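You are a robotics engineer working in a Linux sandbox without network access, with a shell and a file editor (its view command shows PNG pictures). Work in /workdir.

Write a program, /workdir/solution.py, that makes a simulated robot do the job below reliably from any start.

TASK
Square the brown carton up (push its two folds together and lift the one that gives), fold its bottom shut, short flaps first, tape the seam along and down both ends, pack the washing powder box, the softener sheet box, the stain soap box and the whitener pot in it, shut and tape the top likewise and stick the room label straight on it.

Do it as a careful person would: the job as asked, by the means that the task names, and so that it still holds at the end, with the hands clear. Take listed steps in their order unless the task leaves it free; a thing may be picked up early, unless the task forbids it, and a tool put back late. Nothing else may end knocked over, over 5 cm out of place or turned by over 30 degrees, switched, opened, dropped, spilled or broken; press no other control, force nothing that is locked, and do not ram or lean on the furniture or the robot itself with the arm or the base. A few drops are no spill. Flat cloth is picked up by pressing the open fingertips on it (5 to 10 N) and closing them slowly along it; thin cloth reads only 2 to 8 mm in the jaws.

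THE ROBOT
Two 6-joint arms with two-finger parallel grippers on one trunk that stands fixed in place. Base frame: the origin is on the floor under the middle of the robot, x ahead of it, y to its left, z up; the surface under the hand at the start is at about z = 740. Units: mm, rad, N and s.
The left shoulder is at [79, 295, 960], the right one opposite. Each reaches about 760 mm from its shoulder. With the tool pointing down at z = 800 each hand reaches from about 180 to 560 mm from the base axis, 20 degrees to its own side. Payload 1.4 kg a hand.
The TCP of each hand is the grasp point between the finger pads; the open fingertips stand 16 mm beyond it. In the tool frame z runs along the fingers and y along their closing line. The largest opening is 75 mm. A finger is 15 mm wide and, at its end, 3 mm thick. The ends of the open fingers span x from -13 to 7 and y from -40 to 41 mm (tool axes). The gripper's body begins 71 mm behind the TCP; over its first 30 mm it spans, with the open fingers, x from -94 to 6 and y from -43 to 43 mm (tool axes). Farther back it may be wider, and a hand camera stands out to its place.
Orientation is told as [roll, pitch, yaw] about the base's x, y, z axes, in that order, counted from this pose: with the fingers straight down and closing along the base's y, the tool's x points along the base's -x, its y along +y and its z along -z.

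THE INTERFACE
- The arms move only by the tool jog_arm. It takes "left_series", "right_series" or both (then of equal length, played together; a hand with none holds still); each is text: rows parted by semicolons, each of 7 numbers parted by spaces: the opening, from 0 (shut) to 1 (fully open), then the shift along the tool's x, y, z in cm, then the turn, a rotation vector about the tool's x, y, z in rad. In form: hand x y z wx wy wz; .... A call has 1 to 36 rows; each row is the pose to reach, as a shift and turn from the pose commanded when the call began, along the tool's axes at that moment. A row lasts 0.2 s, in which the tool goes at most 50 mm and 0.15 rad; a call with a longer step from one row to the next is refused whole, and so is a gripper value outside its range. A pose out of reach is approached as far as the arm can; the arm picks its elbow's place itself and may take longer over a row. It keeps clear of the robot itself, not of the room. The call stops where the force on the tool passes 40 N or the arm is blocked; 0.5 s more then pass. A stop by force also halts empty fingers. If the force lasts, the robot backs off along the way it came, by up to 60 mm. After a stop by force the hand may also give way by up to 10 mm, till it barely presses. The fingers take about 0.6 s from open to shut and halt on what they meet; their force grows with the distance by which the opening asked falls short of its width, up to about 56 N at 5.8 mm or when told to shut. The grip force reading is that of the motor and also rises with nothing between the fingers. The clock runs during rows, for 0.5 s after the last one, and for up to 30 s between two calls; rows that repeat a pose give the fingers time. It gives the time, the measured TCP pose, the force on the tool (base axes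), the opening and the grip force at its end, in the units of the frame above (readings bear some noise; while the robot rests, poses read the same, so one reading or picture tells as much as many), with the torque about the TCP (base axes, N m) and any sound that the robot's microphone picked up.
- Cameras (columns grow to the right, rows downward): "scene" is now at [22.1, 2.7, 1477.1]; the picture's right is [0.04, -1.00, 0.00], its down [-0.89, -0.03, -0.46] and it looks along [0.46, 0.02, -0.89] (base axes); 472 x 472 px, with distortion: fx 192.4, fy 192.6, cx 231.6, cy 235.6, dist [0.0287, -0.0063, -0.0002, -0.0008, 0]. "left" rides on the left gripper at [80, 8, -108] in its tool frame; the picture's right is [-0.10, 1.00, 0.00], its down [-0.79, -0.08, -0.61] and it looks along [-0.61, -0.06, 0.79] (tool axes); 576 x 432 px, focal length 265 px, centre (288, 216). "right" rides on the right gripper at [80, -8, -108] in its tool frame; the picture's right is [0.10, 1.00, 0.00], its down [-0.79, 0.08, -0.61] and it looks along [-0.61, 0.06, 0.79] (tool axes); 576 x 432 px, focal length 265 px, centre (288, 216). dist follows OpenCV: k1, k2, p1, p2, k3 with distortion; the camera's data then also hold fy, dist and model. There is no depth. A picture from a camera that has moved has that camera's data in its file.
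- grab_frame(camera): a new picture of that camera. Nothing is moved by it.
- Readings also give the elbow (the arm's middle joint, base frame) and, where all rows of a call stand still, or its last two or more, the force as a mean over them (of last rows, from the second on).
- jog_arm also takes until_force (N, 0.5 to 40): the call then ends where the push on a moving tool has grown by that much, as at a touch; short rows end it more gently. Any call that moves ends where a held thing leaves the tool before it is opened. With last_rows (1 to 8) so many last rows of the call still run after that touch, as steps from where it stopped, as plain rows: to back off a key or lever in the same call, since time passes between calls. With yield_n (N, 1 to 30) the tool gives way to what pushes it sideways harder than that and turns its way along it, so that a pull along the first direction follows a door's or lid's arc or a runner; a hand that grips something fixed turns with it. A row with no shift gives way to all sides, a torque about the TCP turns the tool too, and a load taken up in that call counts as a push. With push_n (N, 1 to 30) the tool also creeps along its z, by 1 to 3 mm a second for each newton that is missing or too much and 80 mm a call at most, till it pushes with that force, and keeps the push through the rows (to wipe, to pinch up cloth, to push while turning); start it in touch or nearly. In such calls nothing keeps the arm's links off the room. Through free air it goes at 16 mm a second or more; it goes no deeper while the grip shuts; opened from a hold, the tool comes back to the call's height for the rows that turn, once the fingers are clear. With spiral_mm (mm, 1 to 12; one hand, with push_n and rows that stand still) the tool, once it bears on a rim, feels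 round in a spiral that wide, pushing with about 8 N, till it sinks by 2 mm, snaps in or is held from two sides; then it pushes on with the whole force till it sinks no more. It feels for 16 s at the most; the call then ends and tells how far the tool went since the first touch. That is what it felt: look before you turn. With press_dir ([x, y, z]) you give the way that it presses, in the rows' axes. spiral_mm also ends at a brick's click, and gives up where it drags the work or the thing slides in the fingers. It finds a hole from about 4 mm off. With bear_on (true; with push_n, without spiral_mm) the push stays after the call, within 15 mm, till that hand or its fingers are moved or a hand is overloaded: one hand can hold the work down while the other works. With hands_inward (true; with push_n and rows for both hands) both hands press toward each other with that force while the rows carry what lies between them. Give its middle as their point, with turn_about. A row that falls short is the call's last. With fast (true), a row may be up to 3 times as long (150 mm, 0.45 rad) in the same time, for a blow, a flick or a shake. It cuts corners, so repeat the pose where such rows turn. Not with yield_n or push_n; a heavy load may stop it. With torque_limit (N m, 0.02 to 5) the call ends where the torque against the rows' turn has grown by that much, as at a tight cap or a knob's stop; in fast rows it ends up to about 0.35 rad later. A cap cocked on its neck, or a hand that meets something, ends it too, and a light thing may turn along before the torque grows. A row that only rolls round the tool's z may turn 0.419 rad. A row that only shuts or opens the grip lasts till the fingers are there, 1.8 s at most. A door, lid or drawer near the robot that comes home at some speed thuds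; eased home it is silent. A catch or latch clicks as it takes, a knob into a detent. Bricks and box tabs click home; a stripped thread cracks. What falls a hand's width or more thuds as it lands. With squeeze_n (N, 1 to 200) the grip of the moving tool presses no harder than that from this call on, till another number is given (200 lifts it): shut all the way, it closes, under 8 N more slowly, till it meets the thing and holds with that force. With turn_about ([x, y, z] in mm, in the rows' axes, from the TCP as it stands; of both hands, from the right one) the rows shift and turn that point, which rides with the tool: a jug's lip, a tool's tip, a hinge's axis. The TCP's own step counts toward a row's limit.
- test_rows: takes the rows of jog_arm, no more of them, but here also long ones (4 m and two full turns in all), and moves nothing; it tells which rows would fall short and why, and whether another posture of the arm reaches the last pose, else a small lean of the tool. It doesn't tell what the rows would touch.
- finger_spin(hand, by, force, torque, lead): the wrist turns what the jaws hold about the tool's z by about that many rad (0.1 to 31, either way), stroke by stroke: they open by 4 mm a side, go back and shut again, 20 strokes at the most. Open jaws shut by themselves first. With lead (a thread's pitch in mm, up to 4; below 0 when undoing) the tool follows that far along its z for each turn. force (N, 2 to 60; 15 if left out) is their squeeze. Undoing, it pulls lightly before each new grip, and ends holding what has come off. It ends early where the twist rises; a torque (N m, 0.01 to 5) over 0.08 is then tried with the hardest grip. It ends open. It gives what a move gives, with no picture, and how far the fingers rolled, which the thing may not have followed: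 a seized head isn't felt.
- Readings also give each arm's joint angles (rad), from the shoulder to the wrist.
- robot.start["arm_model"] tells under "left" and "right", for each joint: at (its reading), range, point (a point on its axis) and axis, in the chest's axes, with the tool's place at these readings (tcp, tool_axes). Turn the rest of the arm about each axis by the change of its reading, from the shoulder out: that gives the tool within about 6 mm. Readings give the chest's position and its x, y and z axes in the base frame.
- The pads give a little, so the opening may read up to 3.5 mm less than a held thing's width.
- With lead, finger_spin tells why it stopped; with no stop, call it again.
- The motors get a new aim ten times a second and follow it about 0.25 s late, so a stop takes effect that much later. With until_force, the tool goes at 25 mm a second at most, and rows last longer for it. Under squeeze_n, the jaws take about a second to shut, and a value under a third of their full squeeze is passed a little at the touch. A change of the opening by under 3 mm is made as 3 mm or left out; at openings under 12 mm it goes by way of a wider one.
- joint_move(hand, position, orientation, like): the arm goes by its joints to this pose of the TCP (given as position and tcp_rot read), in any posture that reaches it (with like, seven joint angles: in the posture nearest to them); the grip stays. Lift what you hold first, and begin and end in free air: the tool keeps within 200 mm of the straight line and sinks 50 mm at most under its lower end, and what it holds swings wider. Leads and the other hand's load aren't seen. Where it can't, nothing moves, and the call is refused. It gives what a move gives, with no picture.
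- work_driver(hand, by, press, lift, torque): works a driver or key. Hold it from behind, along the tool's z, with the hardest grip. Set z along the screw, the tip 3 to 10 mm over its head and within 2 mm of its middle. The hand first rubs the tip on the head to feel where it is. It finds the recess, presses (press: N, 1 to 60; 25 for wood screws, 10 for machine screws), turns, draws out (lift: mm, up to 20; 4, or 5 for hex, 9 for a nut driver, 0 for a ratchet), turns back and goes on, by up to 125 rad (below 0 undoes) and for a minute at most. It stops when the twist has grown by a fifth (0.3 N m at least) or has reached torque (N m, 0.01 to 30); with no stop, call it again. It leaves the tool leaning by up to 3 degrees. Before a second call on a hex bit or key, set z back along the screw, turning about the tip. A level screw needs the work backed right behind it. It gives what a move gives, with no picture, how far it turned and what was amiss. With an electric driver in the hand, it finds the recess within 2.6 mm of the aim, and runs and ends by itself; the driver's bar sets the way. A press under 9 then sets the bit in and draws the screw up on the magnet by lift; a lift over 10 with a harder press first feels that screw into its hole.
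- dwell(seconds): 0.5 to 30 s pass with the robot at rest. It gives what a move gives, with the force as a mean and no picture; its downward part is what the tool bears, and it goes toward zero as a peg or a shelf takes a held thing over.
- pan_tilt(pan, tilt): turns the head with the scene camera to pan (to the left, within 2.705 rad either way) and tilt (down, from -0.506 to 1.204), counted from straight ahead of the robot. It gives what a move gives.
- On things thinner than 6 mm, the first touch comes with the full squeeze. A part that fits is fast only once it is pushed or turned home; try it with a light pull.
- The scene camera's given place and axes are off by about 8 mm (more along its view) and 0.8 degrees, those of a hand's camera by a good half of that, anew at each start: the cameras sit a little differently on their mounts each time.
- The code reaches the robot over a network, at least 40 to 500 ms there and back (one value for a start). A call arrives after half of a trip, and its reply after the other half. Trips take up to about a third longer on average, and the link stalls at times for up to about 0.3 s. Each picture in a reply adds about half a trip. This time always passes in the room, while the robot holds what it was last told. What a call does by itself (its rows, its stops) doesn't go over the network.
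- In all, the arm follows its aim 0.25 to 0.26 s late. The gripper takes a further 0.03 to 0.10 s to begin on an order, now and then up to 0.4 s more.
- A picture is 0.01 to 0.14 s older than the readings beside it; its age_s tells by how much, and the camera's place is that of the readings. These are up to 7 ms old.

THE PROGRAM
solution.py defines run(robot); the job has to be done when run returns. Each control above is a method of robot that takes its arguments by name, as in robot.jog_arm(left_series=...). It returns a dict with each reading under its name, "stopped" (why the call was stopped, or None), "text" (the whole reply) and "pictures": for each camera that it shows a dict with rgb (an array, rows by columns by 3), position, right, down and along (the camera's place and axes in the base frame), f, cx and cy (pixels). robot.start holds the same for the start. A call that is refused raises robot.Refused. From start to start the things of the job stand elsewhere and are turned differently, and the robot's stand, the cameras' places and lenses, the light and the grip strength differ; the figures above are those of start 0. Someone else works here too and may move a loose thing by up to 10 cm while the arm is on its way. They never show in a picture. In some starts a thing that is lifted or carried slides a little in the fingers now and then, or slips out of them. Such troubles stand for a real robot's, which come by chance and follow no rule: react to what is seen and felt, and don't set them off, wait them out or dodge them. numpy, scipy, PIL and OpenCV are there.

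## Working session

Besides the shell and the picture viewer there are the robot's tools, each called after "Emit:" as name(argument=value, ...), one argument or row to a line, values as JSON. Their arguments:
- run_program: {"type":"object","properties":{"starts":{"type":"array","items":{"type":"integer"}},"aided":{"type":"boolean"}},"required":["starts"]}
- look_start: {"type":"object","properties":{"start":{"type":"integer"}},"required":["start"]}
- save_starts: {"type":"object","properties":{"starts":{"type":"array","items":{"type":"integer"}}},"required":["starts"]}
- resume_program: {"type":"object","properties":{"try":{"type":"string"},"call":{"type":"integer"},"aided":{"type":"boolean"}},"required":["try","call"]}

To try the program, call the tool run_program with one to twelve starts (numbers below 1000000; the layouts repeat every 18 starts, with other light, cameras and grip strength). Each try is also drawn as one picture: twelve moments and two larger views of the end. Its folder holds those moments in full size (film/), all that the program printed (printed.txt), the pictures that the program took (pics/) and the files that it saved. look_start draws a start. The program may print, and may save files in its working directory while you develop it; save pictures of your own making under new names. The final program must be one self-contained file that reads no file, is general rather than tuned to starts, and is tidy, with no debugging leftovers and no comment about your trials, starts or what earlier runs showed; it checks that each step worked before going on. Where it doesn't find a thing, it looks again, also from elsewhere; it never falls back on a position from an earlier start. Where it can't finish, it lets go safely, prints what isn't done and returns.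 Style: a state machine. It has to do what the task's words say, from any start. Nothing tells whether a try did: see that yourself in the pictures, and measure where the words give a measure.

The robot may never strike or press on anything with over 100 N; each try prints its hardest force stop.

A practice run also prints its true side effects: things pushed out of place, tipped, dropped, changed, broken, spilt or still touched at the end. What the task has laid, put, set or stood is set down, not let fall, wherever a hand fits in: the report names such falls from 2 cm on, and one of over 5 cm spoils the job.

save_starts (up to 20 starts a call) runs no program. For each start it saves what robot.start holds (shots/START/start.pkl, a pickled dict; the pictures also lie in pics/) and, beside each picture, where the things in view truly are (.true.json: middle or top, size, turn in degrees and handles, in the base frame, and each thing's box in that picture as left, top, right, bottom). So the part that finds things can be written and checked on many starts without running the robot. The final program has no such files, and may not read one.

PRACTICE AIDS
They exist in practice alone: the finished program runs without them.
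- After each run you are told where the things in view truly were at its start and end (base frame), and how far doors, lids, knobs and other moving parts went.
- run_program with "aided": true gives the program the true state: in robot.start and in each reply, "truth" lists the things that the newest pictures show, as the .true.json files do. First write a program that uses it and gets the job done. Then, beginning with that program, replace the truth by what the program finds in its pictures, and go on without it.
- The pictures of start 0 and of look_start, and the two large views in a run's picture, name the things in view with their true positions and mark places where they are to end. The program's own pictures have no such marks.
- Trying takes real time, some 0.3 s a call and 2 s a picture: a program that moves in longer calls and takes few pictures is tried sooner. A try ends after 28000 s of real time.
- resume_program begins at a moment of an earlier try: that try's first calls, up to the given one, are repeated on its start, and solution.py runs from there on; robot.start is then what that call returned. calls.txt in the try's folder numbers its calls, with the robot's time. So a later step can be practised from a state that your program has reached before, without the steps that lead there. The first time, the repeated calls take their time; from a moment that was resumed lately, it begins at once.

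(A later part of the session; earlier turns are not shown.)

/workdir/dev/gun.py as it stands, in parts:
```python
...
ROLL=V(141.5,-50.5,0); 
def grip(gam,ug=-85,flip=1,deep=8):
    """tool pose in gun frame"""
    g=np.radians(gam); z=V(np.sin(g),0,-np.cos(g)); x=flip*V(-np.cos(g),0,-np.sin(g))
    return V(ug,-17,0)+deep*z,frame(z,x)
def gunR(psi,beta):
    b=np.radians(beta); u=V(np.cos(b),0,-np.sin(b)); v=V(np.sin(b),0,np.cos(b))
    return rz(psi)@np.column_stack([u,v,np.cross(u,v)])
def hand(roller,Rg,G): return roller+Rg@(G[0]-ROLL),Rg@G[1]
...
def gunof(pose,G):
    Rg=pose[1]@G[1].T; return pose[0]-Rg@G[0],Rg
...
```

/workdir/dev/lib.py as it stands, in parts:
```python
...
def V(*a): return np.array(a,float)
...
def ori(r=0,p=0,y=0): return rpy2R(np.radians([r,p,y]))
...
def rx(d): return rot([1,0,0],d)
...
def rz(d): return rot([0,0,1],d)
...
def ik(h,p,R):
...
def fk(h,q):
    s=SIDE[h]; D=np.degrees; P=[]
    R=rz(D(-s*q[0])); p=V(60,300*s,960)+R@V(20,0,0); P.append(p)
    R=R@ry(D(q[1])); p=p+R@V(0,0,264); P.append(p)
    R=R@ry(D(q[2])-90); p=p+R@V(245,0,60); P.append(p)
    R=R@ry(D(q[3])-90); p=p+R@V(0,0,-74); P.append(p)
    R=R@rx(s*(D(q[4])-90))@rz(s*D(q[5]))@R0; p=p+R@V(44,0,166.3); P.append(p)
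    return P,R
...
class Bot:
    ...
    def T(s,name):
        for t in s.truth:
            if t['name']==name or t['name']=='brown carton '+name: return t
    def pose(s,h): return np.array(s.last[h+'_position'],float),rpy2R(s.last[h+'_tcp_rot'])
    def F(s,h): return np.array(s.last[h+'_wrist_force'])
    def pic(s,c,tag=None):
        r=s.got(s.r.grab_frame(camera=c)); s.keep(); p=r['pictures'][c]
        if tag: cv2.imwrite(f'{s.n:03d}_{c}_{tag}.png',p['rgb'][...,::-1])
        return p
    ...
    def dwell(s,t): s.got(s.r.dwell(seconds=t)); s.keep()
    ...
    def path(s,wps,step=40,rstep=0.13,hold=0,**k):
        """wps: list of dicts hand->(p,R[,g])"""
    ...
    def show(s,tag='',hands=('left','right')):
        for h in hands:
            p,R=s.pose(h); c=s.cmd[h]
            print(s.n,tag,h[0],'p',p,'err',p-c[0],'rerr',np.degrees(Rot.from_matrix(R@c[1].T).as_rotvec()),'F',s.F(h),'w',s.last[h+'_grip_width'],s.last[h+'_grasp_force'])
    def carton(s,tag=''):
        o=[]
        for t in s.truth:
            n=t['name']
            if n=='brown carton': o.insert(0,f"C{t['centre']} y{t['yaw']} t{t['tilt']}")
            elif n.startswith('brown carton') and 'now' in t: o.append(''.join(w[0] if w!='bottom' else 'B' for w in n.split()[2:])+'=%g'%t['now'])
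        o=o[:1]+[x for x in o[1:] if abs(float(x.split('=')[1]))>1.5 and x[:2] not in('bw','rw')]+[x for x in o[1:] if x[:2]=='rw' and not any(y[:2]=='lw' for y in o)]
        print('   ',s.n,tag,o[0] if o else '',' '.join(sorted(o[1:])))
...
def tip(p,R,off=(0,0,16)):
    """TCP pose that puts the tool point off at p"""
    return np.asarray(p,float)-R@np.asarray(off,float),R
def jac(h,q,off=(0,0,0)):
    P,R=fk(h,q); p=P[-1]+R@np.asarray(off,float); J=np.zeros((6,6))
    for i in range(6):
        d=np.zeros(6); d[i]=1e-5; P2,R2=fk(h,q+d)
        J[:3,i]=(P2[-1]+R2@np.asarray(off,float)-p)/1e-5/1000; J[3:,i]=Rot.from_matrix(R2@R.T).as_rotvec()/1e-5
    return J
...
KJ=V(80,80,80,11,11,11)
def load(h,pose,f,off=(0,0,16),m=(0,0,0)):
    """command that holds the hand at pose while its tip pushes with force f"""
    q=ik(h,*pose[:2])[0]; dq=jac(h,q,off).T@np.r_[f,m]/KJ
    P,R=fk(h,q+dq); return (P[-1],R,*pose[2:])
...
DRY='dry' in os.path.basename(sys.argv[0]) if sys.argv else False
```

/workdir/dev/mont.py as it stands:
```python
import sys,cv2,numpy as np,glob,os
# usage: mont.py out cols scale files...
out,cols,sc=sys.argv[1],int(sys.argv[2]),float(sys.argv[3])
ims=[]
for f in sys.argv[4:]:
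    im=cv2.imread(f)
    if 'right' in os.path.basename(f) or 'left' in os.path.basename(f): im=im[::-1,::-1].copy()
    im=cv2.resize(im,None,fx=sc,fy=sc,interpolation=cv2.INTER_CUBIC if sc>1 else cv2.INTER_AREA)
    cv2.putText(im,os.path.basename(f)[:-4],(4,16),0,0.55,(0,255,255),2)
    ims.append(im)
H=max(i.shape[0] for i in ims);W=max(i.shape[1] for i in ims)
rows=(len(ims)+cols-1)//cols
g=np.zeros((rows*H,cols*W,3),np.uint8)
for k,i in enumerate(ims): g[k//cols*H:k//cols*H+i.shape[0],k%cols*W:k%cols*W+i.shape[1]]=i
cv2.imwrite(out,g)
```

```bash
cd /workdir && cat >> dev/gun.py <<'E'
def gload(P,G,f=(0,0,0),W=5.8,dq=0):
    """command that holds the gun at hand pose P while its roller pushes with f"""
    q=ik('right',*P[:2])[0]; com=G[1].T@(V(20,0,0)-G[0]); ro=G[1].T@(ROLL-G[0])
    d=(jac('right',q,com).T@V(0,0,W,0,0,0)+jac('right',q,ro).T@np.r_[f,0,0,0])/KJ
    A,R=fk('right',q+d+dq); return A[-1],R
def roller(P,G):
    c,Rg=gunof(P,G); u=Rg[:,0]
    return c+Rg@ROLL,np.degrees(np.arctan2(-u[2],Rg[2,1]))
E
cat > solution.py <<'E'
import sys; sys.path.insert(0,'/workdir/dev')
from col import *
from gun import *
def run(robot):
    b=Bot(robot,res=(33,38)); Z=V(0,0,1)
    G=grip(15,ug=-55,flip=-1)
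    def H(x,z,be,f=(0,0,0),psi=-10,y=-130):
        return gload(hand(V(400,y,z)+rz(psi)@V(x,0,0),gunR(psi,be),G),G,f)
    def gp(tag=''):
        r,be=roller(b.pose('right'),G)
        print(b.n,tag,'roller',r,round(be),'F',b.F('right'),[x for x in b.truth if 'tape' in x['name'] and 'gun' not in x['name']])
    PL=tip(V(400,10,747),ori(-30,0,-20))
    b.path([dict(left=(PL[0]+80*Z,PL[1],1)),dict(left=PL,step=20),dict(left=load('left',PL,(0,0,-8)),n=2)],hold=1); b.show(hands=['left'])
    b.path([dict(right=H(10,800,60))],hold=2); gp(); b.pic('left')
    b.path([dict(right=H(10,759,60),step=10)],hold=2); gp()
    b.path([dict(right=H(10,759,60,(0,0,-5)),step=10)],hold=2); gp(); b.pic('left')
    for x in (-20,-50,-80,-110):
        b.path([dict(right=H(x,759,60,(0,0,-5)),step=10)],hold=2); gp(); b.carton()
    b.pic('left')
    b.path([dict(right=H(-120,800,60),step=10)],hold=2); gp(); b.carton(); b.pic('left'); b.pic('scene')
E
python dev/dry.py
```

```text
40  roller [ 458.3 -119.   856.6] 49 F [ 3.  -0.1 -1.5] []
42  roller [ 459.9 -118.7  813.3] 49 F [ 3.  -0.1 -1.5] []
43  roller [ 412.9 -129.8  762.9] 59 F [ 3.  -0.1 -1.5] []
45  roller [ 383.5 -124.4  763. ] 59 F [ 3.  -0.1 -1.5] []
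46  roller [ 354.1 -118.9  763.3] 59 F [ 3.  -0.1 -1.5] []
47  roller [ 324.6 -113.3  763.7] 59 F [ 3.  -0.1 -1.5] []
!! reach right row 3 [226.9 -90.2 948.8] [0.61, -0.92, 3.05, -0.3, 0.94, -0.7] -0.0reach
```

```bash
cd /workdir && sed -i 's/(-20,-50,-80,-110)/(-15,-40,-65,-90)/; s/H(-120,800,60)/H(-95,800,60)/' solution.py && python dev/dry.py | tail -2
```

```text
50  roller [351.2 -91.5 862.4] 50 F [ 3.  -0.1 -1.5] []
dry ok, 18 s
```

Emit:
resume_program(
  try="033_start0",
  call=38,
  aided=true,
)

```text
start 0: the program ran to its end; ended at 88 s after 14 calls; force stops 0; side effects: kit carton left top is still touched; kit gun is still touched; picture: runs/034_start0/film.png
truly, at the start (base frame, mm): brown carton middle [308.0, -19.0, 742.0], turned -90.0 degrees; washing powder box middle [401.0, 391.0, 760.0], turned 145.0 degrees; brown carton inside top [266.0, -19.0, 818.0], turned -90.0 degrees; softener sheet box middle [352.0, 321.0, 757.0], turned 145.0 degrees; stain soap box middle [335.0, 222.0, 757.0], turned 145.0 degrees; whitener pot middle [264.0, 271.0, 764.0], turned 145.0 degrees; room label middle [550.0, -365.0, 815.0], turned -108.0 degrees; brown carton left bottom flap middle [226.0, 17.0, 748.0], turned to 0.0 degrees (shut 90.0, open 0.0); brown carton left wall middle [308.0, 16.0, 748.0], turned to 2.0 degrees (shut 90.0, open 0.0); brown carton front bottom flap middle [222.0, -18.0, 742.0], turned to 0.0 degrees (shut 90.0, open 0.0); brown carton left top flap middle [391.0, 16.0, 748.0], turned to 0.0 degrees (shut 90.0, open 0.0); brown carton front top flap middle [395.0, -19.0, 742.0], turned to 0.0 degrees (shut 90.0, open 0.0); brown carton back bottom flap middle [221.0, -168.0, 751.0],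 turned to 0.0 degrees (shut 90.0, open 0.0); brown carton back wall middle [307.0, -169.0, 751.0], turned to 178.0 degrees (shut 90.0, open 0.0); goods tray middle [350.0, 319.0, 746.0], turned 145.0 degrees; brown carton back top flap middle [394.0, -169.0, 751.0], turned to 0.0 degrees (shut 90.0, open 0.0)
truly, at the end (base frame, mm): brown carton middle [308.0, -19.0, 742.0], turned -90.0 degrees; brown carton inside top [266.0, -19.0, 819.0], turned -90.0 degrees; softener sheet box middle [352.0, 321.0, 757.0], turned 145.0 degrees; stain soap box middle [335.0, 222.0, 757.0], turned 145.0 degrees; whitener pot middle [264.0, 271.0, 764.0], turned 145.0 degrees; room label middle [550.0, -365.0, 815.0], turned -108.0 degrees; brown carton left top flap middle [391.0, 16.0, 748.0], turned to 0.5 degrees (shut 90.0, open 0.0); brown carton front top flap middle [394.0, -19.0, 742.0], turned to -0.0 degrees (shut 90.0, open 0.0); red tape gun middle [285.0, -94.0, 960.0], turned 8.0 degrees; brown carton left wall middle [308.0, 16.0, 748.0], turned to 2.0 degrees (shut 90.0, open 0.0); brown carton left bottom flap middle [226.0, 17.0, 748.0], turned to 0.0 degrees (shut 90.0, open 0.0); brown carton back top flap middle [394.0, -169.0, 751.0], turned to 0.5 degrees (shut 90.0, open 0.0); brown carton front bottom flap middle [222.0, -18.0, 742.0], turned to 0.0 degrees (shut 90.0, open 0.0); brown carton back wall middle [307.0, -169.0, 751.0], turned to 178.0 degrees (shut 90.0, open 0.0); brown carton back bottom flap middle [221.0, -168.0, 751.0], turned to 0.0 degrees (shut 90.0, open 0.0); carton leaflet middle [679.0, 12.0, 873.0], turned -93.0 degrees
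truly, parts that move: brown carton left bottom flap turns from 90 (shut) to 0 (open) degrees: 0 at the start, 0 to 0 on the way, 0 at the end; brown carton left wall turns from 90 (shut) to 0 (open) degrees: 2 at the start, 2 to 2 on the way, 2 at the end; brown carton front bottom flap turns from 90 (shut) to 0 (open) degrees: 0 at the start, 0 to 0 on the way, 0 at the end; brown carton left top flap turns from 90 (shut) to 0 (open) degrees: 0 at the start, 0 to 0.5 on the way, 0.5 at the end; brown carton front top flap turns from 90 (shut) to 0 (open) degrees: 0 at the start, 0 to 0 on the way, -0 at the end; brown carton back bottom flap turns from 90 (shut) to 0 (open) degrees: 0 at the start, 0 to 0 on the way, 0 at the end; brown carton back wall turns from 90 (shut) to 0 (open) degrees: 178 at the start, 178 to 178 on the way, 178 at the end; brown carton back top flap turns from 90 (shut) to 0 (open) degrees: 0 at the start, 0 to 0.5 on the way, 0.5 at the end
39  l p [404.7  17.3 781.6] err [  7.1 -15.   48.1] rerr [-5.1 -0.4  0.4] F [ 0.  1. 14.] w 74.6 0.0
40  roller [ 417.1 -129.8  813.1] 59 F [-0.6  0.   1.5] []
42  roller [ 418.3 -129.9  771.5] 59 F [-0.7  0.3  1. ] []
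43  roller [ 394.2 -136.4  747.7] 63 F [-0.6  0.4  2.3] []
45  roller [ 373.7 -130.9  747.6] 63 F [ 5.6 -0.5 -3.9] []
    45  C[308.0, -19.0, 742.0] y-90.0 t0 lw=2
46  roller [ 349.6 -124.8  747.8] 62 F [ 6.6 -0.3 -3.4] []
    46  C[308.0, -19.0, 742.0] y-90.0 t0 lw=2
47  roller [ 323.7 -121.5  748.9] 62 F [ 5.9 -0.8 -1. ] []
    47  C[308.0, -19.0, 742.0] y-90.0 t0 lw=2
48  roller [ 300.5 -118.7  749.7] 62 F [ 5.1 -0.4 -2.4] []
    48  C[308.0, -19.0, 742.0] y-90.0 t0 lw=2
50  roller [ 308.8 -110.3  802. ] 60 F [ 0.9  1.7 -8.8] []
    50  C[308.0, -19.0, 742.0] y-90.0 t0 lw=2
```

```bash
cd /workdir && python dev/mont.py tmp/m.png 3 0.95 runs/034_start0/pics/0[3-9]*.png runs/034_start0/film/*11*.png; ls runs/034_start0/film
```

```text
00_45s.png
01_52s.png
02_52s.png
03_63s.png
04_68s.png
05_74s.png
06_74s.png
07_79s.png
08_87s.png
09_88s.png
10_88s.png
11_88s.png
```

View /workdir/tmp/m.png

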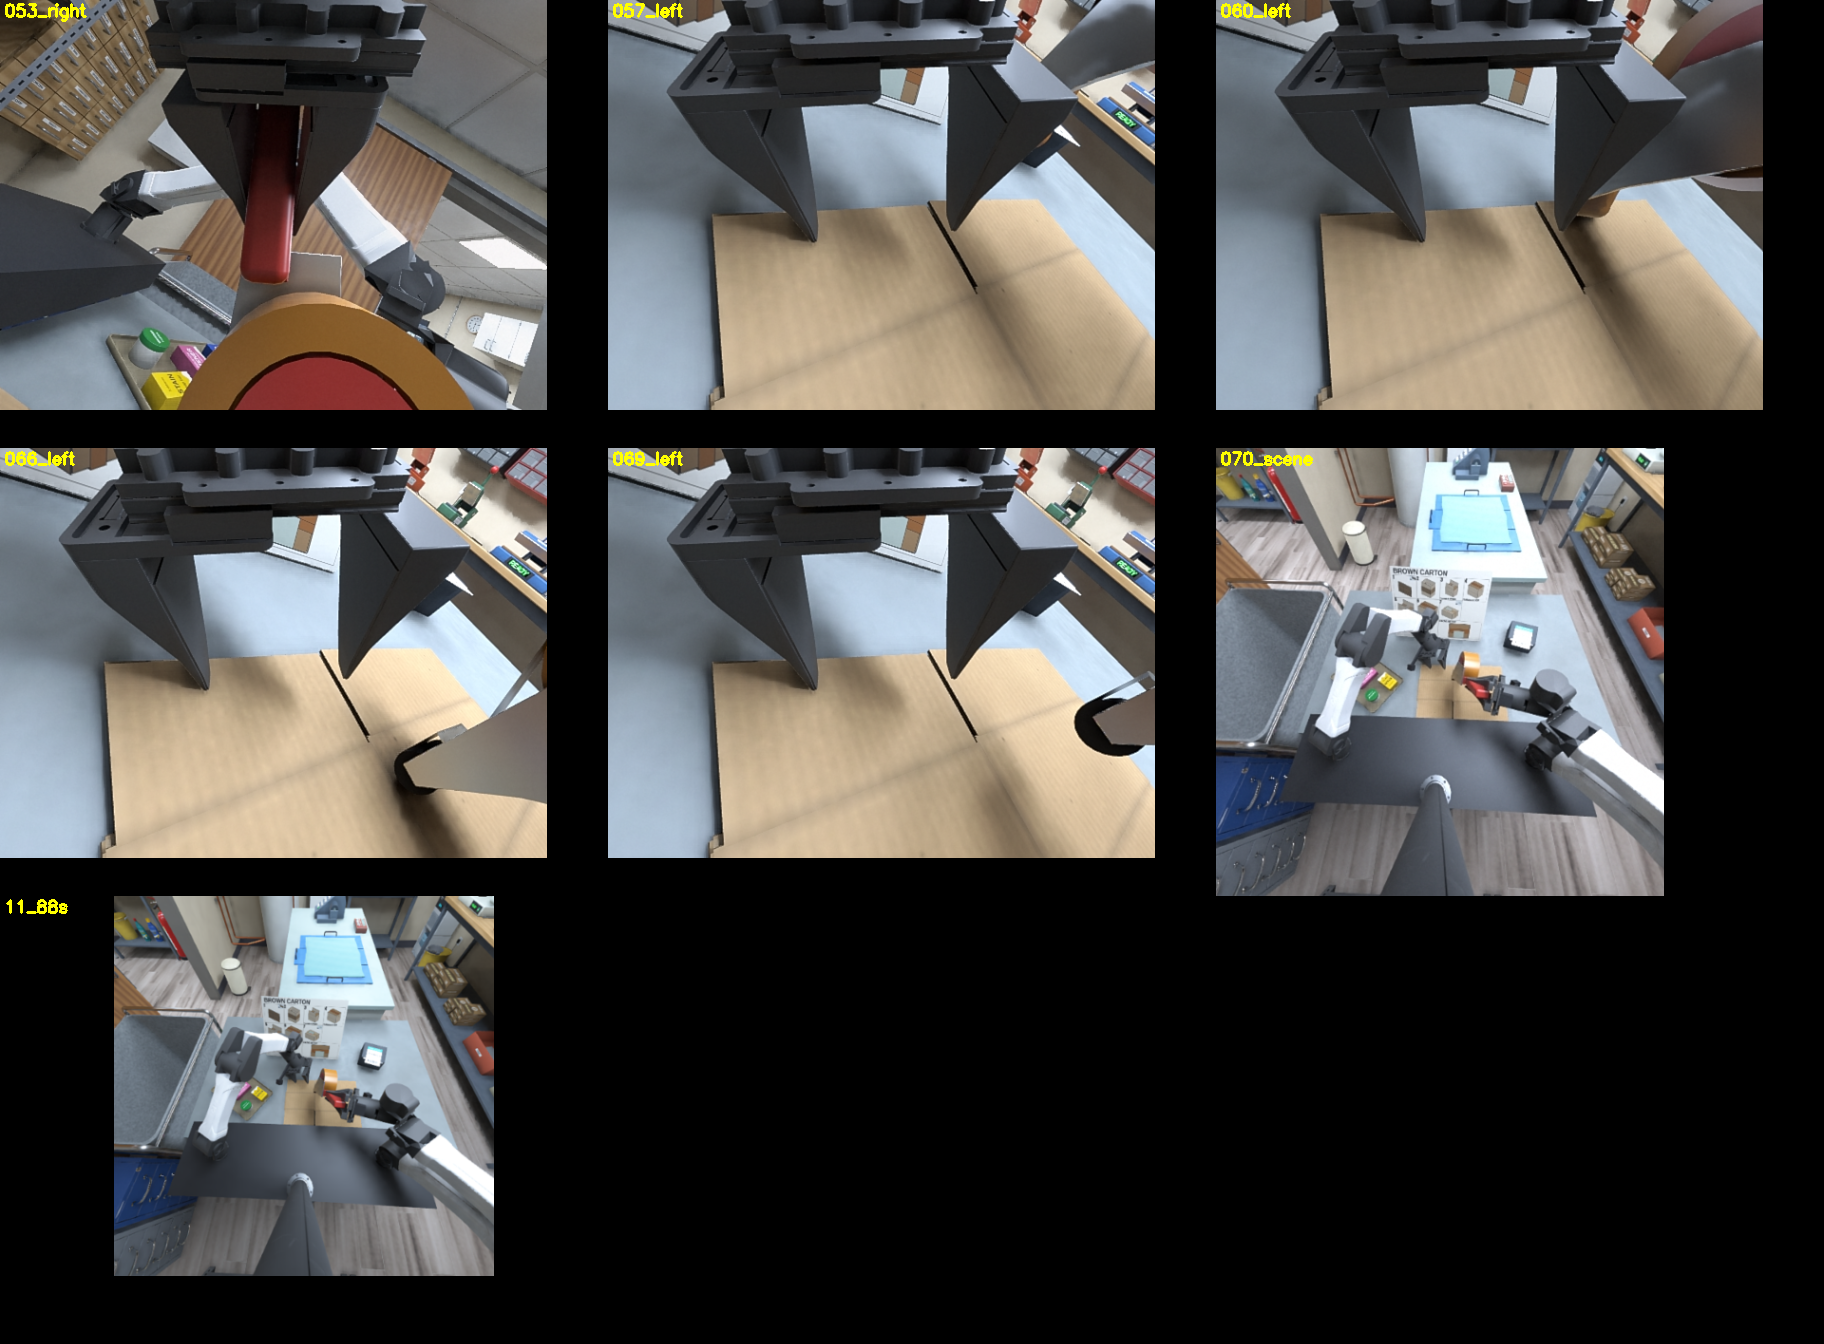

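```bash
cd /workdir && python - <<'E'
import cv2,numpy as np,glob
def crop(f,x0,y0,w,h,s,flip=True):
    im=cv2.imread(f)
    if flip: im=im[::-1,::-1]
    c=im[y0:y0+h,x0:x0+w]; c=(255*(c/255.)**.7).astype(np.uint8)
    return cv2.resize(c,(560,480),interpolation=cv2.INTER_CUBIC)
a=crop('runs/034_start0/pics/066_left.png',400,245,176,150,4)
b=crop('runs/034_start0/pics/069_left.png',460,205,116,100,4)
c=crop('runs/032_start0/pics/035_left.png',40,300,154,132,4)
d=crop('runs/003_start6/pics/017_right.png',250,230,140,120,4)
e=crop('runs/003_start6/pics/012_right.png',250,190,140,120,4)
f=crop('runs/033_start0/pics/050_left.png',220,200,140,120,4)
cv2.imwrite('tmp/m.png',np.vstack([np.hstack([a,b,c]),np.hstack([d,e,f])]))
E
```

```text
(no output)
```

View /workdir/tmp/m.png

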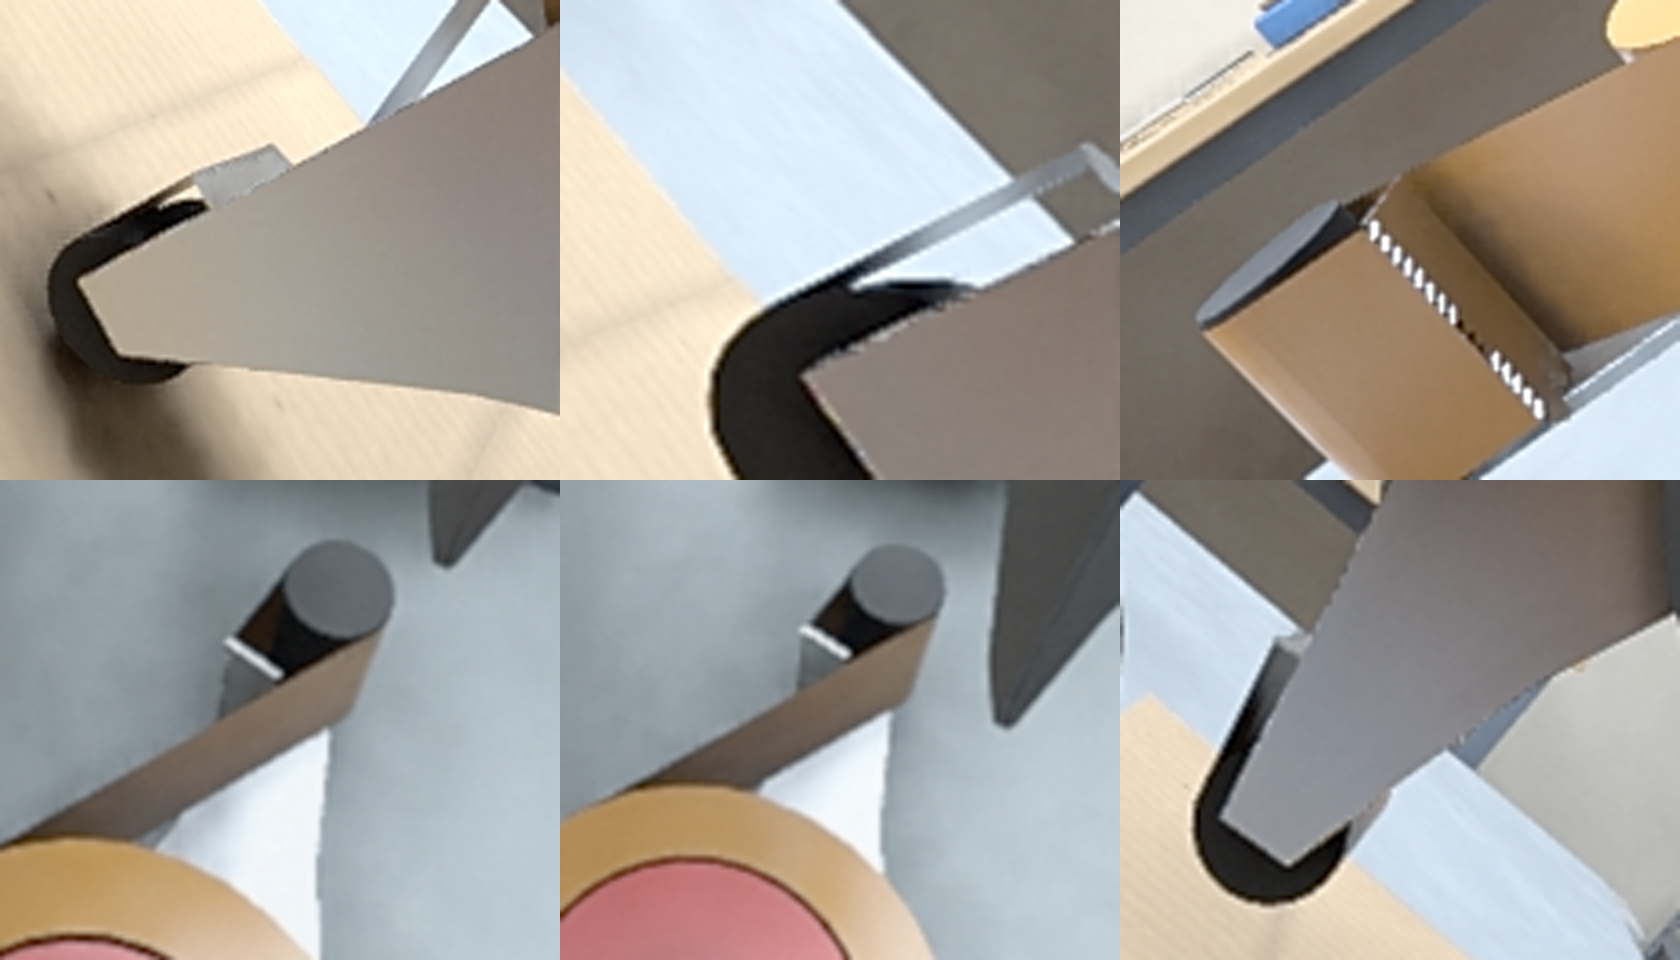

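```bash
cd /workdir && cat runs/034_start0/calls.txt | tail -15 && cat > solution.py <<'E'
import sys; sys.path.insert(0,'/workdir/dev')
from col import *
from gun import *
def run(robot):
    b=Bot(robot,res=(34,42)); Z=V(0,0,1)
    G=grip(15,ug=-55,flip=-1)
    def H(x,z,be,f=(0,0,0),psi=-10,y=-130):
        return gload(hand(V(400,y,z)+rz(psi)@V(x,0,0),gunR(psi,be),G),G,f,W=4)
    def gp(tag=''):
        r,be=roller(b.pose('right'),G); t=b.T('red tape gun')
        print(b.n,tag,'roller',r,round(be),'F',b.F('right'),t['centre'],t['tilt'],[x for x in b.truth if 'tape' in x['name'] and 'gun' not in x['name']])
    for f in (0,3,6,10):
        b.path([dict(right=H(10,750,60,(0,0,-f)),step=10)],hold=2); gp()
    b.pic('left')
    for x in (-15,-40,-65):
        b.path([dict(right=H(x,750,60,(-2,0,-10)),step=10)],hold=2); gp(); b.carton()
    b.pic('left')
    b.path([dict(right=H(-75,790,60),step=10)],hold=2); gp(); b.carton(); b.pic('left')
E
python dev/dry.py | tail -2
```

```text
38 68.5 s grab_frame
39 72.2 s jog_arm
40 73.6 s jog_arm
41 73.8 s grab_frame
42 75.8 s jog_arm
43 77.7 s jog_arm
44 77.8 s grab_frame
45 79.5 s jog_arm
46 81.1 s jog_arm
47 82.8 s jog_arm
48 84.4 s jog_arm
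49 84.5 s grab_frame
50 87.4 s jog_arm
51 87.5 s grab_frame
52 87.7 s grab_frame
52  roller [ 359.6 -103.   830.8] 53 F [-0.7  0.3  1. ] [391.0, -113.0, 932.0] 98 []
dry ok, 16 s
```

Emit:
resume_program(
  try="034_start0",
  call=42,
  aided=true,
)

```text
start 0: the program ran to its end; ended at 92 s after 11 calls; force stops 0; side effects: kit carton left top is still touched; kit gun is still touched; picture: runs/035_start0/film.png
truly, at the start (base frame, mm): brown carton middle [308.0, -19.0, 742.0], turned -90.0 degrees; washing powder box middle [401.0, 391.0, 760.0], turned 145.0 degrees; brown carton inside top [266.0, -19.0, 818.0], turned -90.0 degrees; softener sheet box middle [352.0, 321.0, 757.0], turned 145.0 degrees; stain soap box middle [335.0, 222.0, 757.0], turned 145.0 degrees; whitener pot middle [264.0, 271.0, 764.0], turned 145.0 degrees; room label middle [550.0, -365.0, 815.0], turned -108.0 degrees; brown carton left bottom flap middle [226.0, 17.0, 748.0], turned to 0.0 degrees (shut 90.0, open 0.0); brown carton left wall middle [308.0, 16.0, 748.0], turned to 2.0 degrees (shut 90.0, open 0.0); brown carton front bottom flap middle [222.0, -18.0, 742.0], turned to 0.0 degrees (shut 90.0, open 0.0); brown carton left top flap middle [391.0, 16.0, 748.0], turned to 0.0 degrees (shut 90.0, open 0.0); brown carton front top flap middle [395.0, -19.0, 742.0], turned to 0.0 degrees (shut 90.0, open 0.0); brown carton back bottom flap middle [221.0, -168.0, 751.0], turned to 0.0 degrees (shut 90.0, open 0.0); brown carton back wall middle [307.0, -169.0, 751.0], turned to 178.0 degrees (shut 90.0, open 0.0); goods tray middle [350.0, 319.0, 746.0], turned 145.0 degrees; brown carton back top flap middle [394.0, -169.0, 751.0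], turned to 0.0 degrees (shut 90.0, open 0.0)
truly, at the end (base frame, mm): brown carton middle [308.0, -19.0, 742.0], turned -90.0 degrees; brown carton inside top [266.0, -19.0, 819.0], turned -90.0 degrees; softener sheet box middle [352.0, 321.0, 757.0], turned 145.0 degrees; stain soap box middle [335.0, 222.0, 757.0], turned 145.0 degrees; whitener pot middle [264.0, 271.0, 764.0], turned 145.0 degrees; room label middle [550.0, -365.0, 815.0], turned -108.0 degrees; brown carton left top flap middle [391.0, 16.0, 748.0], turned to 0.5 degrees (shut 90.0, open 0.0); brown carton front top flap middle [394.0, -19.0, 742.0], turned to -0.0 degrees (shut 90.0, open 0.0); red tape gun middle [293.0, -102.0, 928.0], turned 7.0 degrees; brown carton left wall middle [308.0, 16.0, 748.0], turned to 2.0 degrees (shut 90.0, open 0.0); brown carton left bottom flap middle [226.0, 17.0, 748.0], turned to 0.0 degrees (shut 90.0, open 0.0); brown carton back top flap middle [394.0, -169.0, 751.0], turned to 0.5 degrees (shut 90.0, open 0.0); brown carton front bottom flap middle [222.0, -18.0, 742.0], turned to -0.0 degrees (shut 90.0, open 0.0); brown carton back wall middle [307.0, -169.0, 751.0], turned to 178.0 degrees (shut 90.0, open 0.0); brown carton back bottom flap middle [221.0, -168.0, 751.0], turned to 0.0 degrees (shut 90.0, open 0.0); carton leaflet middle [679.0, 12.0, 873.0], turned -93.0 degrees
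truly, parts that move: brown carton left bottom flap turns from 90 (shut) to 0 (open) degrees: 0 at the start, 0 to 0 on the way, 0 at the end; brown carton left wall turns from 90 (shut) to 0 (open) degrees: 2 at the start, 2 to 2 on the way, 2 at the end; brown carton front bottom flap turns from 90 (shut) to 0 (open) degrees: 0 at the start, 0 to 0 on the way, -0 at the end; brown carton left top flap turns from 90 (shut) to 0 (open) degrees: 0 at the start, 0 to 0.5 on the way, 0.5 at the end; brown carton front top flap turns from 90 (shut) to 0 (open) degrees: 0 at the start, 0 to 0 on the way, -0 at the end; brown carton back bottom flap turns from 90 (shut) to 0 (open) degrees: 0 at the start, 0 to 0 on the way, 0 at the end; brown carton back wall turns from 90 (shut) to 0 (open) degrees: 178 at the start, 178 to 178 on the way, 178 at the end; brown carton back top flap turns from 90 (shut) to 0 (open) degrees: 0 at the start, 0 to 0.6 on the way, 0.5 at the end
43  roller [ 404.2 -133.8  748. ] 62 F [-0.6  0.  -0.1] [384.0, -115.0, 909.0] 97 []
44  roller [ 401.9 -134.4  746.1] 62 F [-0.4 -0.2  3.1] [384.0, -115.0, 908.0] 97 []
45  roller [ 401.1 -134.4  744.6] 62 F [-0.2 -0.9  4.9] [383.0, -115.0, 908.0] 97 []
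46  roller [ 400.9 -135.9  742.8] 62 F [ 0.6 -0.4  4.2] [383.0, -116.0, 908.0] 97 []
48  roller [ 376.7 -129.9  741.3] 62 F [ 4.3 -1.5  4.7] [359.0, -111.0, 907.0] 98 []
    48  C[308.0, -19.0, 742.0] y-90.0 t0 lw=2
49  roller [ 350.2 -123.1  741.7] 62 F [ 4.1 -0.7  3. ] [332.0, -104.0, 908.0] 98 []
    49  C[308.0, -19.0, 742.0] y-90.0 t0 lw=2
50  roller [ 325.4 -118.2  739.9] 62 F [ 3.4 -1.1  2.7] [308.0, -98.0, 908.0] 98 []
    50  C[308.0, -19.0, 742.0] y-90.0 t0 lw=2
52  roller [ 305.3 -122.4  769.7] 64 F [ 0.   0.6 -9.2] [293.0, -102.0, 928.0] 97 []
    52  C[308.0, -19.0, 742.0] y-90.0 t0 lw=2
```

```bash
cd /workdir && python dev/mont.py tmp/m.png 3 0.95 runs/035_start0/pics/0[3-9]*left.png
```

```text
(no output)
```

View /workdir/tmp/m.png

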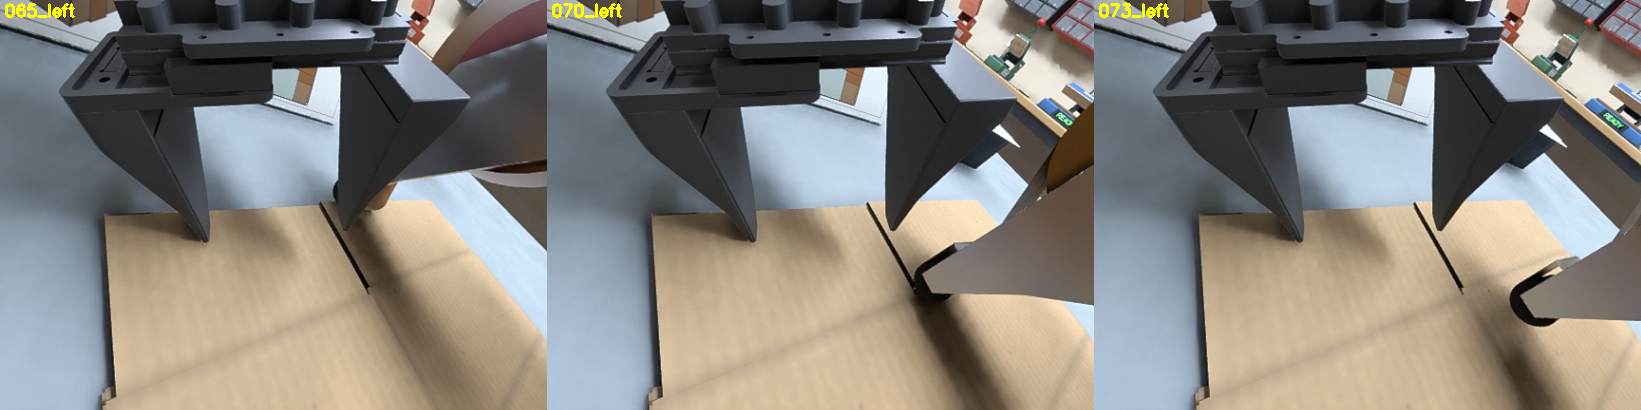

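```bash
cd /workdir && cat > solution.py <<'E'
import sys; sys.path.insert(0,'/workdir/dev')
from col import *
from gun import *
def run(robot):
    b=Bot(robot,res=(34,42)); Z=V(0,0,1)
    G=grip(15,ug=-55,flip=-1); S=dict(t=-7)
    def H(x,z,be,f=(0,0,0),psi=-10,y=-160):
        return gload(hand(V(400,y,z)+rz(psi)@V(x,0,0),rz(psi)@rx(S['t'])@gunR(0,be),G),G,f,W=4)
    def gp(tag=''):
        r,be=roller(b.pose('right'),G); t=b.T('red tape gun')
        print(b.n,tag,'roller',r,round(be),'F',b.F('right'),t['centre'],t['tilt'],[x for x in b.truth if 'tape' in x['name'] and 'gun' not in x['name']])
        return t['tilt']
    b.path([dict(right=H(10,770,75),step=10)],hold=2); gp()
    for f in (0,6,10,10):
        b.path([dict(right=H(10,745,75,(0,0,-f)),step=10)],hold=2); S['t']-=0 if DRY else gp()-90
    b.dwell(2); b.pic('left')
    for x in (-15,-40,-65):
        b.path([dict(right=H(x,745,75,(-2,0,-12)),step=10)],hold=2); gp(); b.carton()
    b.pic('left')
    b.path([dict(right=H(-75,790,75),step=10)],hold=2); gp(); b.carton(); b.pic('left')
E
python dev/dry.py | tail -2
```

```text
54  roller [ 356.3 -135.6  813.1] 69 F [-0.7  0.3  1. ] [391.0, -113.0, 932.0] 98 []
dry ok, 19 s
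```

Emit:
resume_program(
  try="034_start0",
  call=42,
  aided=true,
)

```text
start 0: the program ran to its end; ended at 97 s after 13 calls; force stops 0; side effects: kit carton left top is still touched; kit gun is still touched; picture: runs/036_start0/film.png
truly, at the start (base frame, mm): brown carton middle [308.0, -19.0, 742.0], turned -90.0 degrees; washing powder box middle [401.0, 391.0, 760.0], turned 145.0 degrees; brown carton inside top [266.0, -19.0, 818.0], turned -90.0 degrees; softener sheet box middle [352.0, 321.0, 757.0], turned 145.0 degrees; stain soap box middle [335.0, 222.0, 757.0], turned 145.0 degrees; whitener pot middle [264.0, 271.0, 764.0], turned 145.0 degrees; room label middle [550.0, -365.0, 815.0], turned -108.0 degrees; brown carton left bottom flap middle [226.0, 17.0, 748.0], turned to 0.0 degrees (shut 90.0, open 0.0); brown carton left wall middle [308.0, 16.0, 748.0], turned to 2.0 degrees (shut 90.0, open 0.0); brown carton front bottom flap middle [222.0, -18.0, 742.0], turned to 0.0 degrees (shut 90.0, open 0.0); brown carton left top flap middle [391.0, 16.0, 748.0], turned to 0.0 degrees (shut 90.0, open 0.0); brown carton front top flap middle [395.0, -19.0, 742.0], turned to 0.0 degrees (shut 90.0, open 0.0); brown carton back bottom flap middle [221.0, -168.0, 751.0], turned to 0.0 degrees (shut 90.0, open 0.0); brown carton back wall middle [307.0, -169.0, 751.0], turned to 178.0 degrees (shut 90.0, open 0.0); goods tray middle [350.0, 319.0, 746.0], turned 145.0 degrees; brown carton back top flap middle [394.0, -169.0, 751.0], turned to 0.0 degrees (shut 90.0, open 0.0)
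truly, at the end (base frame, mm): brown carton middle [278.0, 30.0, 742.0], turned -112.0 degrees; brown carton inside top [239.0, 46.0, 819.0], turned -112.0 degrees; softener sheet box middle [352.0, 321.0, 757.0], turned 145.0 degrees; stain soap box middle [335.0, 222.0, 757.0], turned 145.0 degrees; whitener pot middle [264.0, 271.0, 764.0], turned 145.0 degrees; room label middle [550.0, -365.0, 815.0], turned -108.0 degrees; brown carton left top flap middle [368.0, 31.0, 748.0], turned to 0.5 degrees (shut 90.0, open 0.0); brown carton front top flap middle [358.0, -3.0, 742.0], turned to -0.0 degrees (shut 90.0, open 0.0); red tape gun middle [347.0, -122.0, 928.0], turned -10.0 degrees; brown carton left wall middle [291.0, 63.0, 748.0], turned to 2.0 degrees (shut 90.0, open 0.0); brown carton back top flap middle [301.0, -141.0, 751.0], turned to 0.5 degrees (shut 90.0, open 0.0); brown carton left bottom flap middle [215.0, 94.0, 748.0], turned to 0.0 degrees (shut 90.0, open 0.0); brown carton front bottom flap middle [198.0, 63.0, 742.0], turned to 0.0 degrees (shut 90.0, open 0.0); brown carton back wall middle [221.0, -108.0, 751.0], turned to 178.0 degrees (shut 90.0, open 0.0); brown carton back bottom flap middle [141.0, -75.0, 751.0], turned to 0.0 degrees (shut 90.0, open 0.0); carton leaflet middle [679.0, 12.0, 873.0], turned -93.0 degrees
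truly, parts that move: brown carton left bottom flap turns from 90 (shut) to 0 (open) degrees: 0 at the start, 0 to 0 on the way, 0 at the end; brown carton left wall turns from 90 (shut) to 0 (open) degrees: 2 at the start, 2 to 2 on the way, 2 at the end; brown carton front bottom flap turns from 90 (shut) to 0 (open) degrees: 0 at the start, 0 to 0 on the way, 0 at the end; brown carton left top flap turns from 90 (shut) to 0 (open) degrees: 0 at the start, 0 to 0.5 on the way, 0.5 at the end; brown carton front top flap turns from 90 (shut) to 0 (open) degrees: 0 at the start, 0 to 0 on the way, -0 at the end; brown carton back bottom flap turns from 90 (shut) to 0 (open) degrees: 0 at the start, 0 to 0 on the way, 0 at the end; brown carton back wall turns from 90 (shut) to 0 (open) degrees: 178 at the start, 178 to 178 on the way, 178 at the end; brown carton back top flap turns from 90 (shut) to 0 (open) degrees: 0 at the start, 0 to 0.5 on the way, 0.5 at the end
43  roller [ 397.6 -164.6  764.1] 76 F [-7.9  2.3 -6.3] [423.0, -134.0, 919.0] 92 []
44  roller [ 411.5 -163.8  753.9] 75 F [0.  0.1 1.4] [433.0, -134.0, 910.0] 92 []
45  roller [ 412.1 -167.   745.2] 75 F [-2.1 -2.   2.3] [435.0, -134.0, 902.0] 90 []
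46  roller [ 411.5 -167.5  744.4] 75 F [-0.2 -2.4  4.4] [435.0, -134.0, 902.0] 90 []
47  roller [ 411.6 -167.5  744.4] 75 F [-0.5 -1.5  4.7] [435.0, -134.0, 902.0] 90 []
50  roller [ 401.  -168.2  740.6] 72 F [ 7.5 -1.2  3.7] [422.0, -131.0, 901.0] 90 []
    50  C[306.0, -16.0, 742.0] y-92.0 t0 lw=2
51  roller [ 382.8 -166.3  740.2] 71 F [ 9.1 -1.5  2.2] [401.0, -127.0, 901.0] 89 []
    51  C[298.0, -7.0, 742.0] y-96.0 t0 lw=2
52  roller [ 355.1 -164.7  741.3] 71 F [ 7.4 -3.2  2.7] [374.0, -124.0, 901.0] 89 []
    52  C[286.0, 10.0, 742.0] y-104.0 t0 lw=2
54  roller [ 317.8 -158.3  776. ] 77 F [-0.9 -0.2 -9.1] [347.0, -122.0, 928.0] 89 []
    54  C[278.0, 30.0, 742.0] y-112.0 t0 lw=2
```

```bash
cd /workdir && python dev/mont.py tmp/m.png 3 0.95 runs/036_start0/pics/0[3-9]*left.png
```

```text
(no output)
```

View /workdir/tmp/m.png

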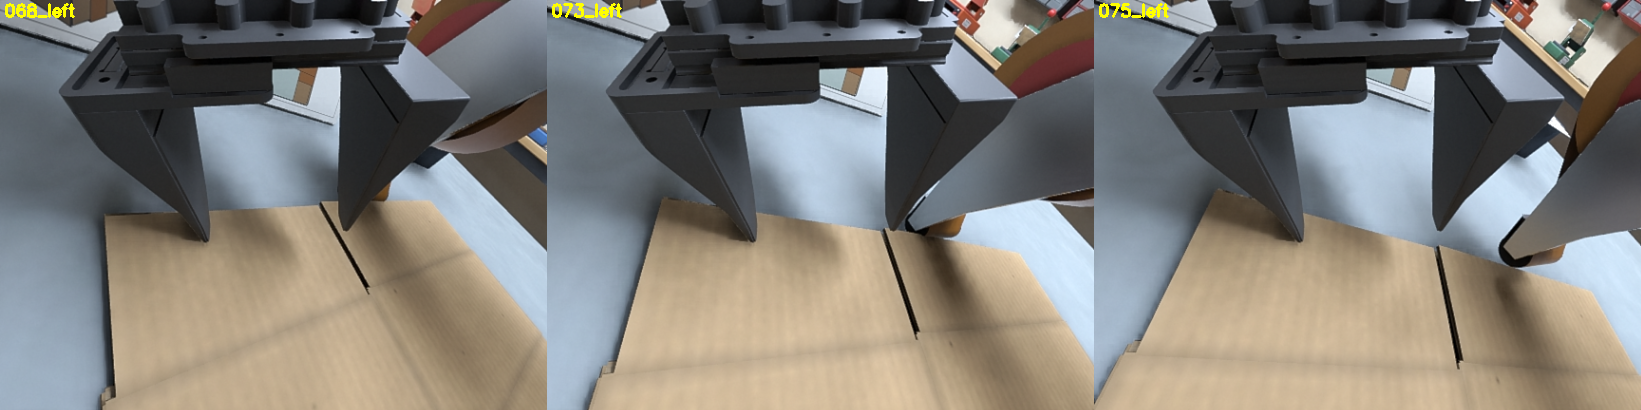

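```bash
cd /workdir && cat >> dev/gun.py <<'E'
def truegun(b,G):
    """gun centre and axes from the truth"""
    c0,R0_=gunof(b.pose('right'),G); t=b.T('red tape gun')
    if DRY or not t or 'handles' not in t: return c0,R0_
    from scipy.optimize import least_squares
    c=V(*t['centre']); h=V(*t['handles'][0])
    def f(w):
        R=Rot.from_rotvec(w).as_matrix()@R0_
        return np.r_[c+R@V(-93,-17.5,0)-h,2*(np.degrees(np.arccos(R[2,2]))-t['tilt']),w*3]
    return c,Rot.from_rotvec(least_squares(f,np.zeros(3)).x).as_matrix()@R0_
def trueG(b,G):
    """grip transform that makes the readings agree with the truth now"""
    c,R=truegun(b,G); p,Rh=b.pose('right'); return R.T@(p-c),R.T@Rh
E
cat > solution.py <<'E'
import sys; sys.path.insert(0,'/workdir/dev')
from col import *
from gun import *
def run(robot):
    b=Bot(robot,res=(34,42)); Z=V(0,0,1)
    G0=grip(15,ug=-55,flip=-1); G=trueG(b,G0); print(G[0],G0[0],np.degrees(Rot.from_matrix(G[1]@G0[1].T).as_rotvec()))
    def H(x,z,be,f=(0,0,0),psi=-10,y=-140):
        return gload(hand(V(400,y,z)+rz(psi)@V(x,0,0),gunR(psi,be),G),G,f,W=4)
    def gp(tag=''):
        r,be=roller(b.pose('right'),G); t=b.T('red tape gun'); c,R=truegun(b,G)
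        print(b.n,tag,'roller',r,round(be),'true',c+R@ROLL,'F',b.F('right'),t['tilt'],[x for x in b.truth if 'tape' in x['name'] and 'gun' not in x['name']])
    b.path([dict(right=H(0,780,75),step=10)],hold=2); gp()
    for f in (0,6,10):
        b.path([dict(right=H(0,757,75,(0,0,-f)),step=10)],hold=2); gp()
    b.dwell(2); b.pic('left')
    for x in (-25,-50,-75):
        b.path([dict(right=H(x,757,75,(-2,0,-12)),step=10)],hold=2); gp(); b.carton()
    b.pic('left')
    b.path([dict(right=H(-85,800,75),step=10)],hold=2); gp(); b.carton(); b.pic('left')
E
python dev/dry.py | tail -2
```

```text
53  roller [ 345.5 -116.   824.9] 69 true [ 345.5 -116.   824.9] F [-0.7  0.3  1. ] 98 []
dry ok, 18 s
```

Emit:
resume_program(
  try="034_start0",
  call=42,
  aided=true,
)

```text
start 0: the program ran to its end; ended at 95 s after 12 calls; force stops 0; side effects: kit carton left top is still touched; kit gun is still touched; picture: runs/037_start0/film.png
truly, at the start (base frame, mm): brown carton middle [308.0, -19.0, 742.0], turned -90.0 degrees; washing powder box middle [401.0, 391.0, 760.0], turned 145.0 degrees; brown carton inside top [266.0, -19.0, 818.0], turned -90.0 degrees; softener sheet box middle [352.0, 321.0, 757.0], turned 145.0 degrees; stain soap box middle [335.0, 222.0, 757.0], turned 145.0 degrees; whitener pot middle [264.0, 271.0, 764.0], turned 145.0 degrees; room label middle [550.0, -365.0, 815.0], turned -108.0 degrees; brown carton left bottom flap middle [226.0, 17.0, 748.0], turned to 0.0 degrees (shut 90.0, open 0.0); brown carton left wall middle [308.0, 16.0, 748.0], turned to 2.0 degrees (shut 90.0, open 0.0); brown carton front bottom flap middle [222.0, -18.0, 742.0], turned to 0.0 degrees (shut 90.0, open 0.0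); brown carton left top flap middle [391.0, 16.0, 748.0], turned to 0.0 degrees (shut 90.0, open 0.0); brown carton front top flap middle [395.0, -19.0, 742.0], turned to 0.0 degrees (shut 90.0, open 0.0); brown carton back bottom flap middle [221.0, -168.0, 751.0], turned to 0.0 degrees (shut 90.0, open 0.0); brown carton back wall middle [307.0, -169.0, 751.0], turned to 178.0 degrees (shut 90.0, open 0.0); goods tray middle [350.0, 319.0, 746.0], turned 145.0 degrees; brown carton back top flap middle [394.0, -169.0, 751.0], turned to 0.0 degrees (shut 90.0, open 0.0)
truly, at the end (base frame, mm): brown carton middle [308.0, -19.0, 742.0], turned -90.0 degrees; brown carton inside top [266.0, -19.0, 819.0], turned -90.0 degrees; softener sheet box middle [352.0, 321.0, 757.0], turned 145.0 degrees; stain soap box middle [335.0, 222.0, 757.0], turned 145.0 degrees; whitener pot middle [264.0, 271.0, 764.0], turned 145.0 degrees; room label middle [550.0, -365.0, 815.0], turned -108.0 degrees; brown carton left top flap middle [391.0, 16.0, 748.0], turned to 0.5 degrees (shut 90.0, open 0.0); brown carton front top flap middle [394.0, -19.0, 742.0], turned to -0.0 degrees (shut 90.0, open 0.0); red tape gun middle [323.0, -131.0, 926.0], turned -11.0 degrees; brown carton left wall middle [308.0, 16.0, 748.0], turned to 2.0 degrees (shut 90.0, open 0.0); brown carton left bottom flap middle [226.0, 17.0, 748.0], turned to 0.0 degrees (shut 90.0, open 0.0); brown carton back top flap middle [394.0, -169.0, 751.0], turned to 0.5 degrees (shut 90.0, open 0.0); brown carton front bottom flap middle [222.0, -19.0, 742.0], turned to -0.0 degrees (shut 90.0, open 0.0); brown carton back wall middle [307.0, -169.0, 751.0], turned to 178.0 degrees (shut 90.0, open 0.0); brown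 carton back bottom flap middle [221.0, -168.0, 751.0], turned to 0.0 degrees (shut 90.0, open 0.0); carton leaflet middle [679.0, 12.0, 873.0], turned -93.0 degrees
truly, parts that move: brown carton left bottom flap turns from 90 (shut) to 0 (open) degrees: 0 at the start, 0 to 0 on the way, 0 at the end; brown carton left wall turns from 90 (shut) to 0 (open) degrees: 2 at the start, 2 to 2 on the way, 2 at the end; brown carton front bottom flap turns from 90 (shut) to 0 (open) degrees: 0 at the start, 0 to 0 on the way, -0 at the end; brown carton left top flap turns from 90 (shut) to 0 (open) degrees: 0 at the start, 0 to 0.5 on the way, 0.5 at the end; brown carton front top flap turns from 90 (shut) to 0 (open) degrees: 0 at the start, 0 to 0 on the way, -0 at the end; brown carton back bottom flap turns from 90 (shut) to 0 (open) degrees: 0 at the start, 0 to 0 on the way, 0 at the end; brown carton back wall turns from 90 (shut) to 0 (open) degrees: 178 at the start, 178 to 178 on the way, 178 at the end; brown carton back top flap turns from 90 (shut) to 0 (open) degrees: 0 at the start, 0 to 0.6 on the way, 0.5 at the end
[-44.2 -17.   -3.4] [-52.9 -17.   -7.7] [  1.9 -10.5  -7.7]
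43  roller [ 394.7 -137.1  777.3] 75 true [ 394.3 -136.   767.4] F [-7.2  1.1 -6.9] 91 []
44  roller [ 410.7 -134.8  773.1] 73 true [ 411.9 -135.4  764.9] F [-0.2 -0.8  2.8] 91 []
45  roller [ 412.1 -135.4  771.6] 73 true [ 413.3 -132.7  764. ] F [-2.2 -0.3  7.7] 92 []
46  roller [ 413.2 -136.5  770.2] 73 true [ 415.7 -132.9  763.9] F [ 0.3 -1.1  9.5] 92 []
49  roller [ 402.2 -136.2  767.6] 71 true [ 410.3 -134.2  764.9] F [ 5.3 -1.   8.8] 92 []
    49  C[308.0, -19.0, 742.0] y-90.0 t0 lw=2
50  roller [ 379.3 -131.8  767.7] 70 true [ 388.4 -129.5  764.9] F [ 4.4 -1.6  9. ] 92 []
    50  C[308.0, -19.0, 742.0] y-90.0 t0 lw=2
51  roller [ 355.5 -126.7  768. ] 70 true [ 363.6 -123.4  764.9] F [ 4.9 -1.6  9.2] 92 []
    51  C[308.0, -19.0, 742.0] y-90.0 t0 lw=2
53  roller [ 303.8 -127.9  788.3] 77 true [ 306.3 -128.4  776.7] F [ 0.9 -0.2 -9. ] 90 []
    53  C[308.0, -19.0, 742.0] y-90.0 t0 lw=2
```

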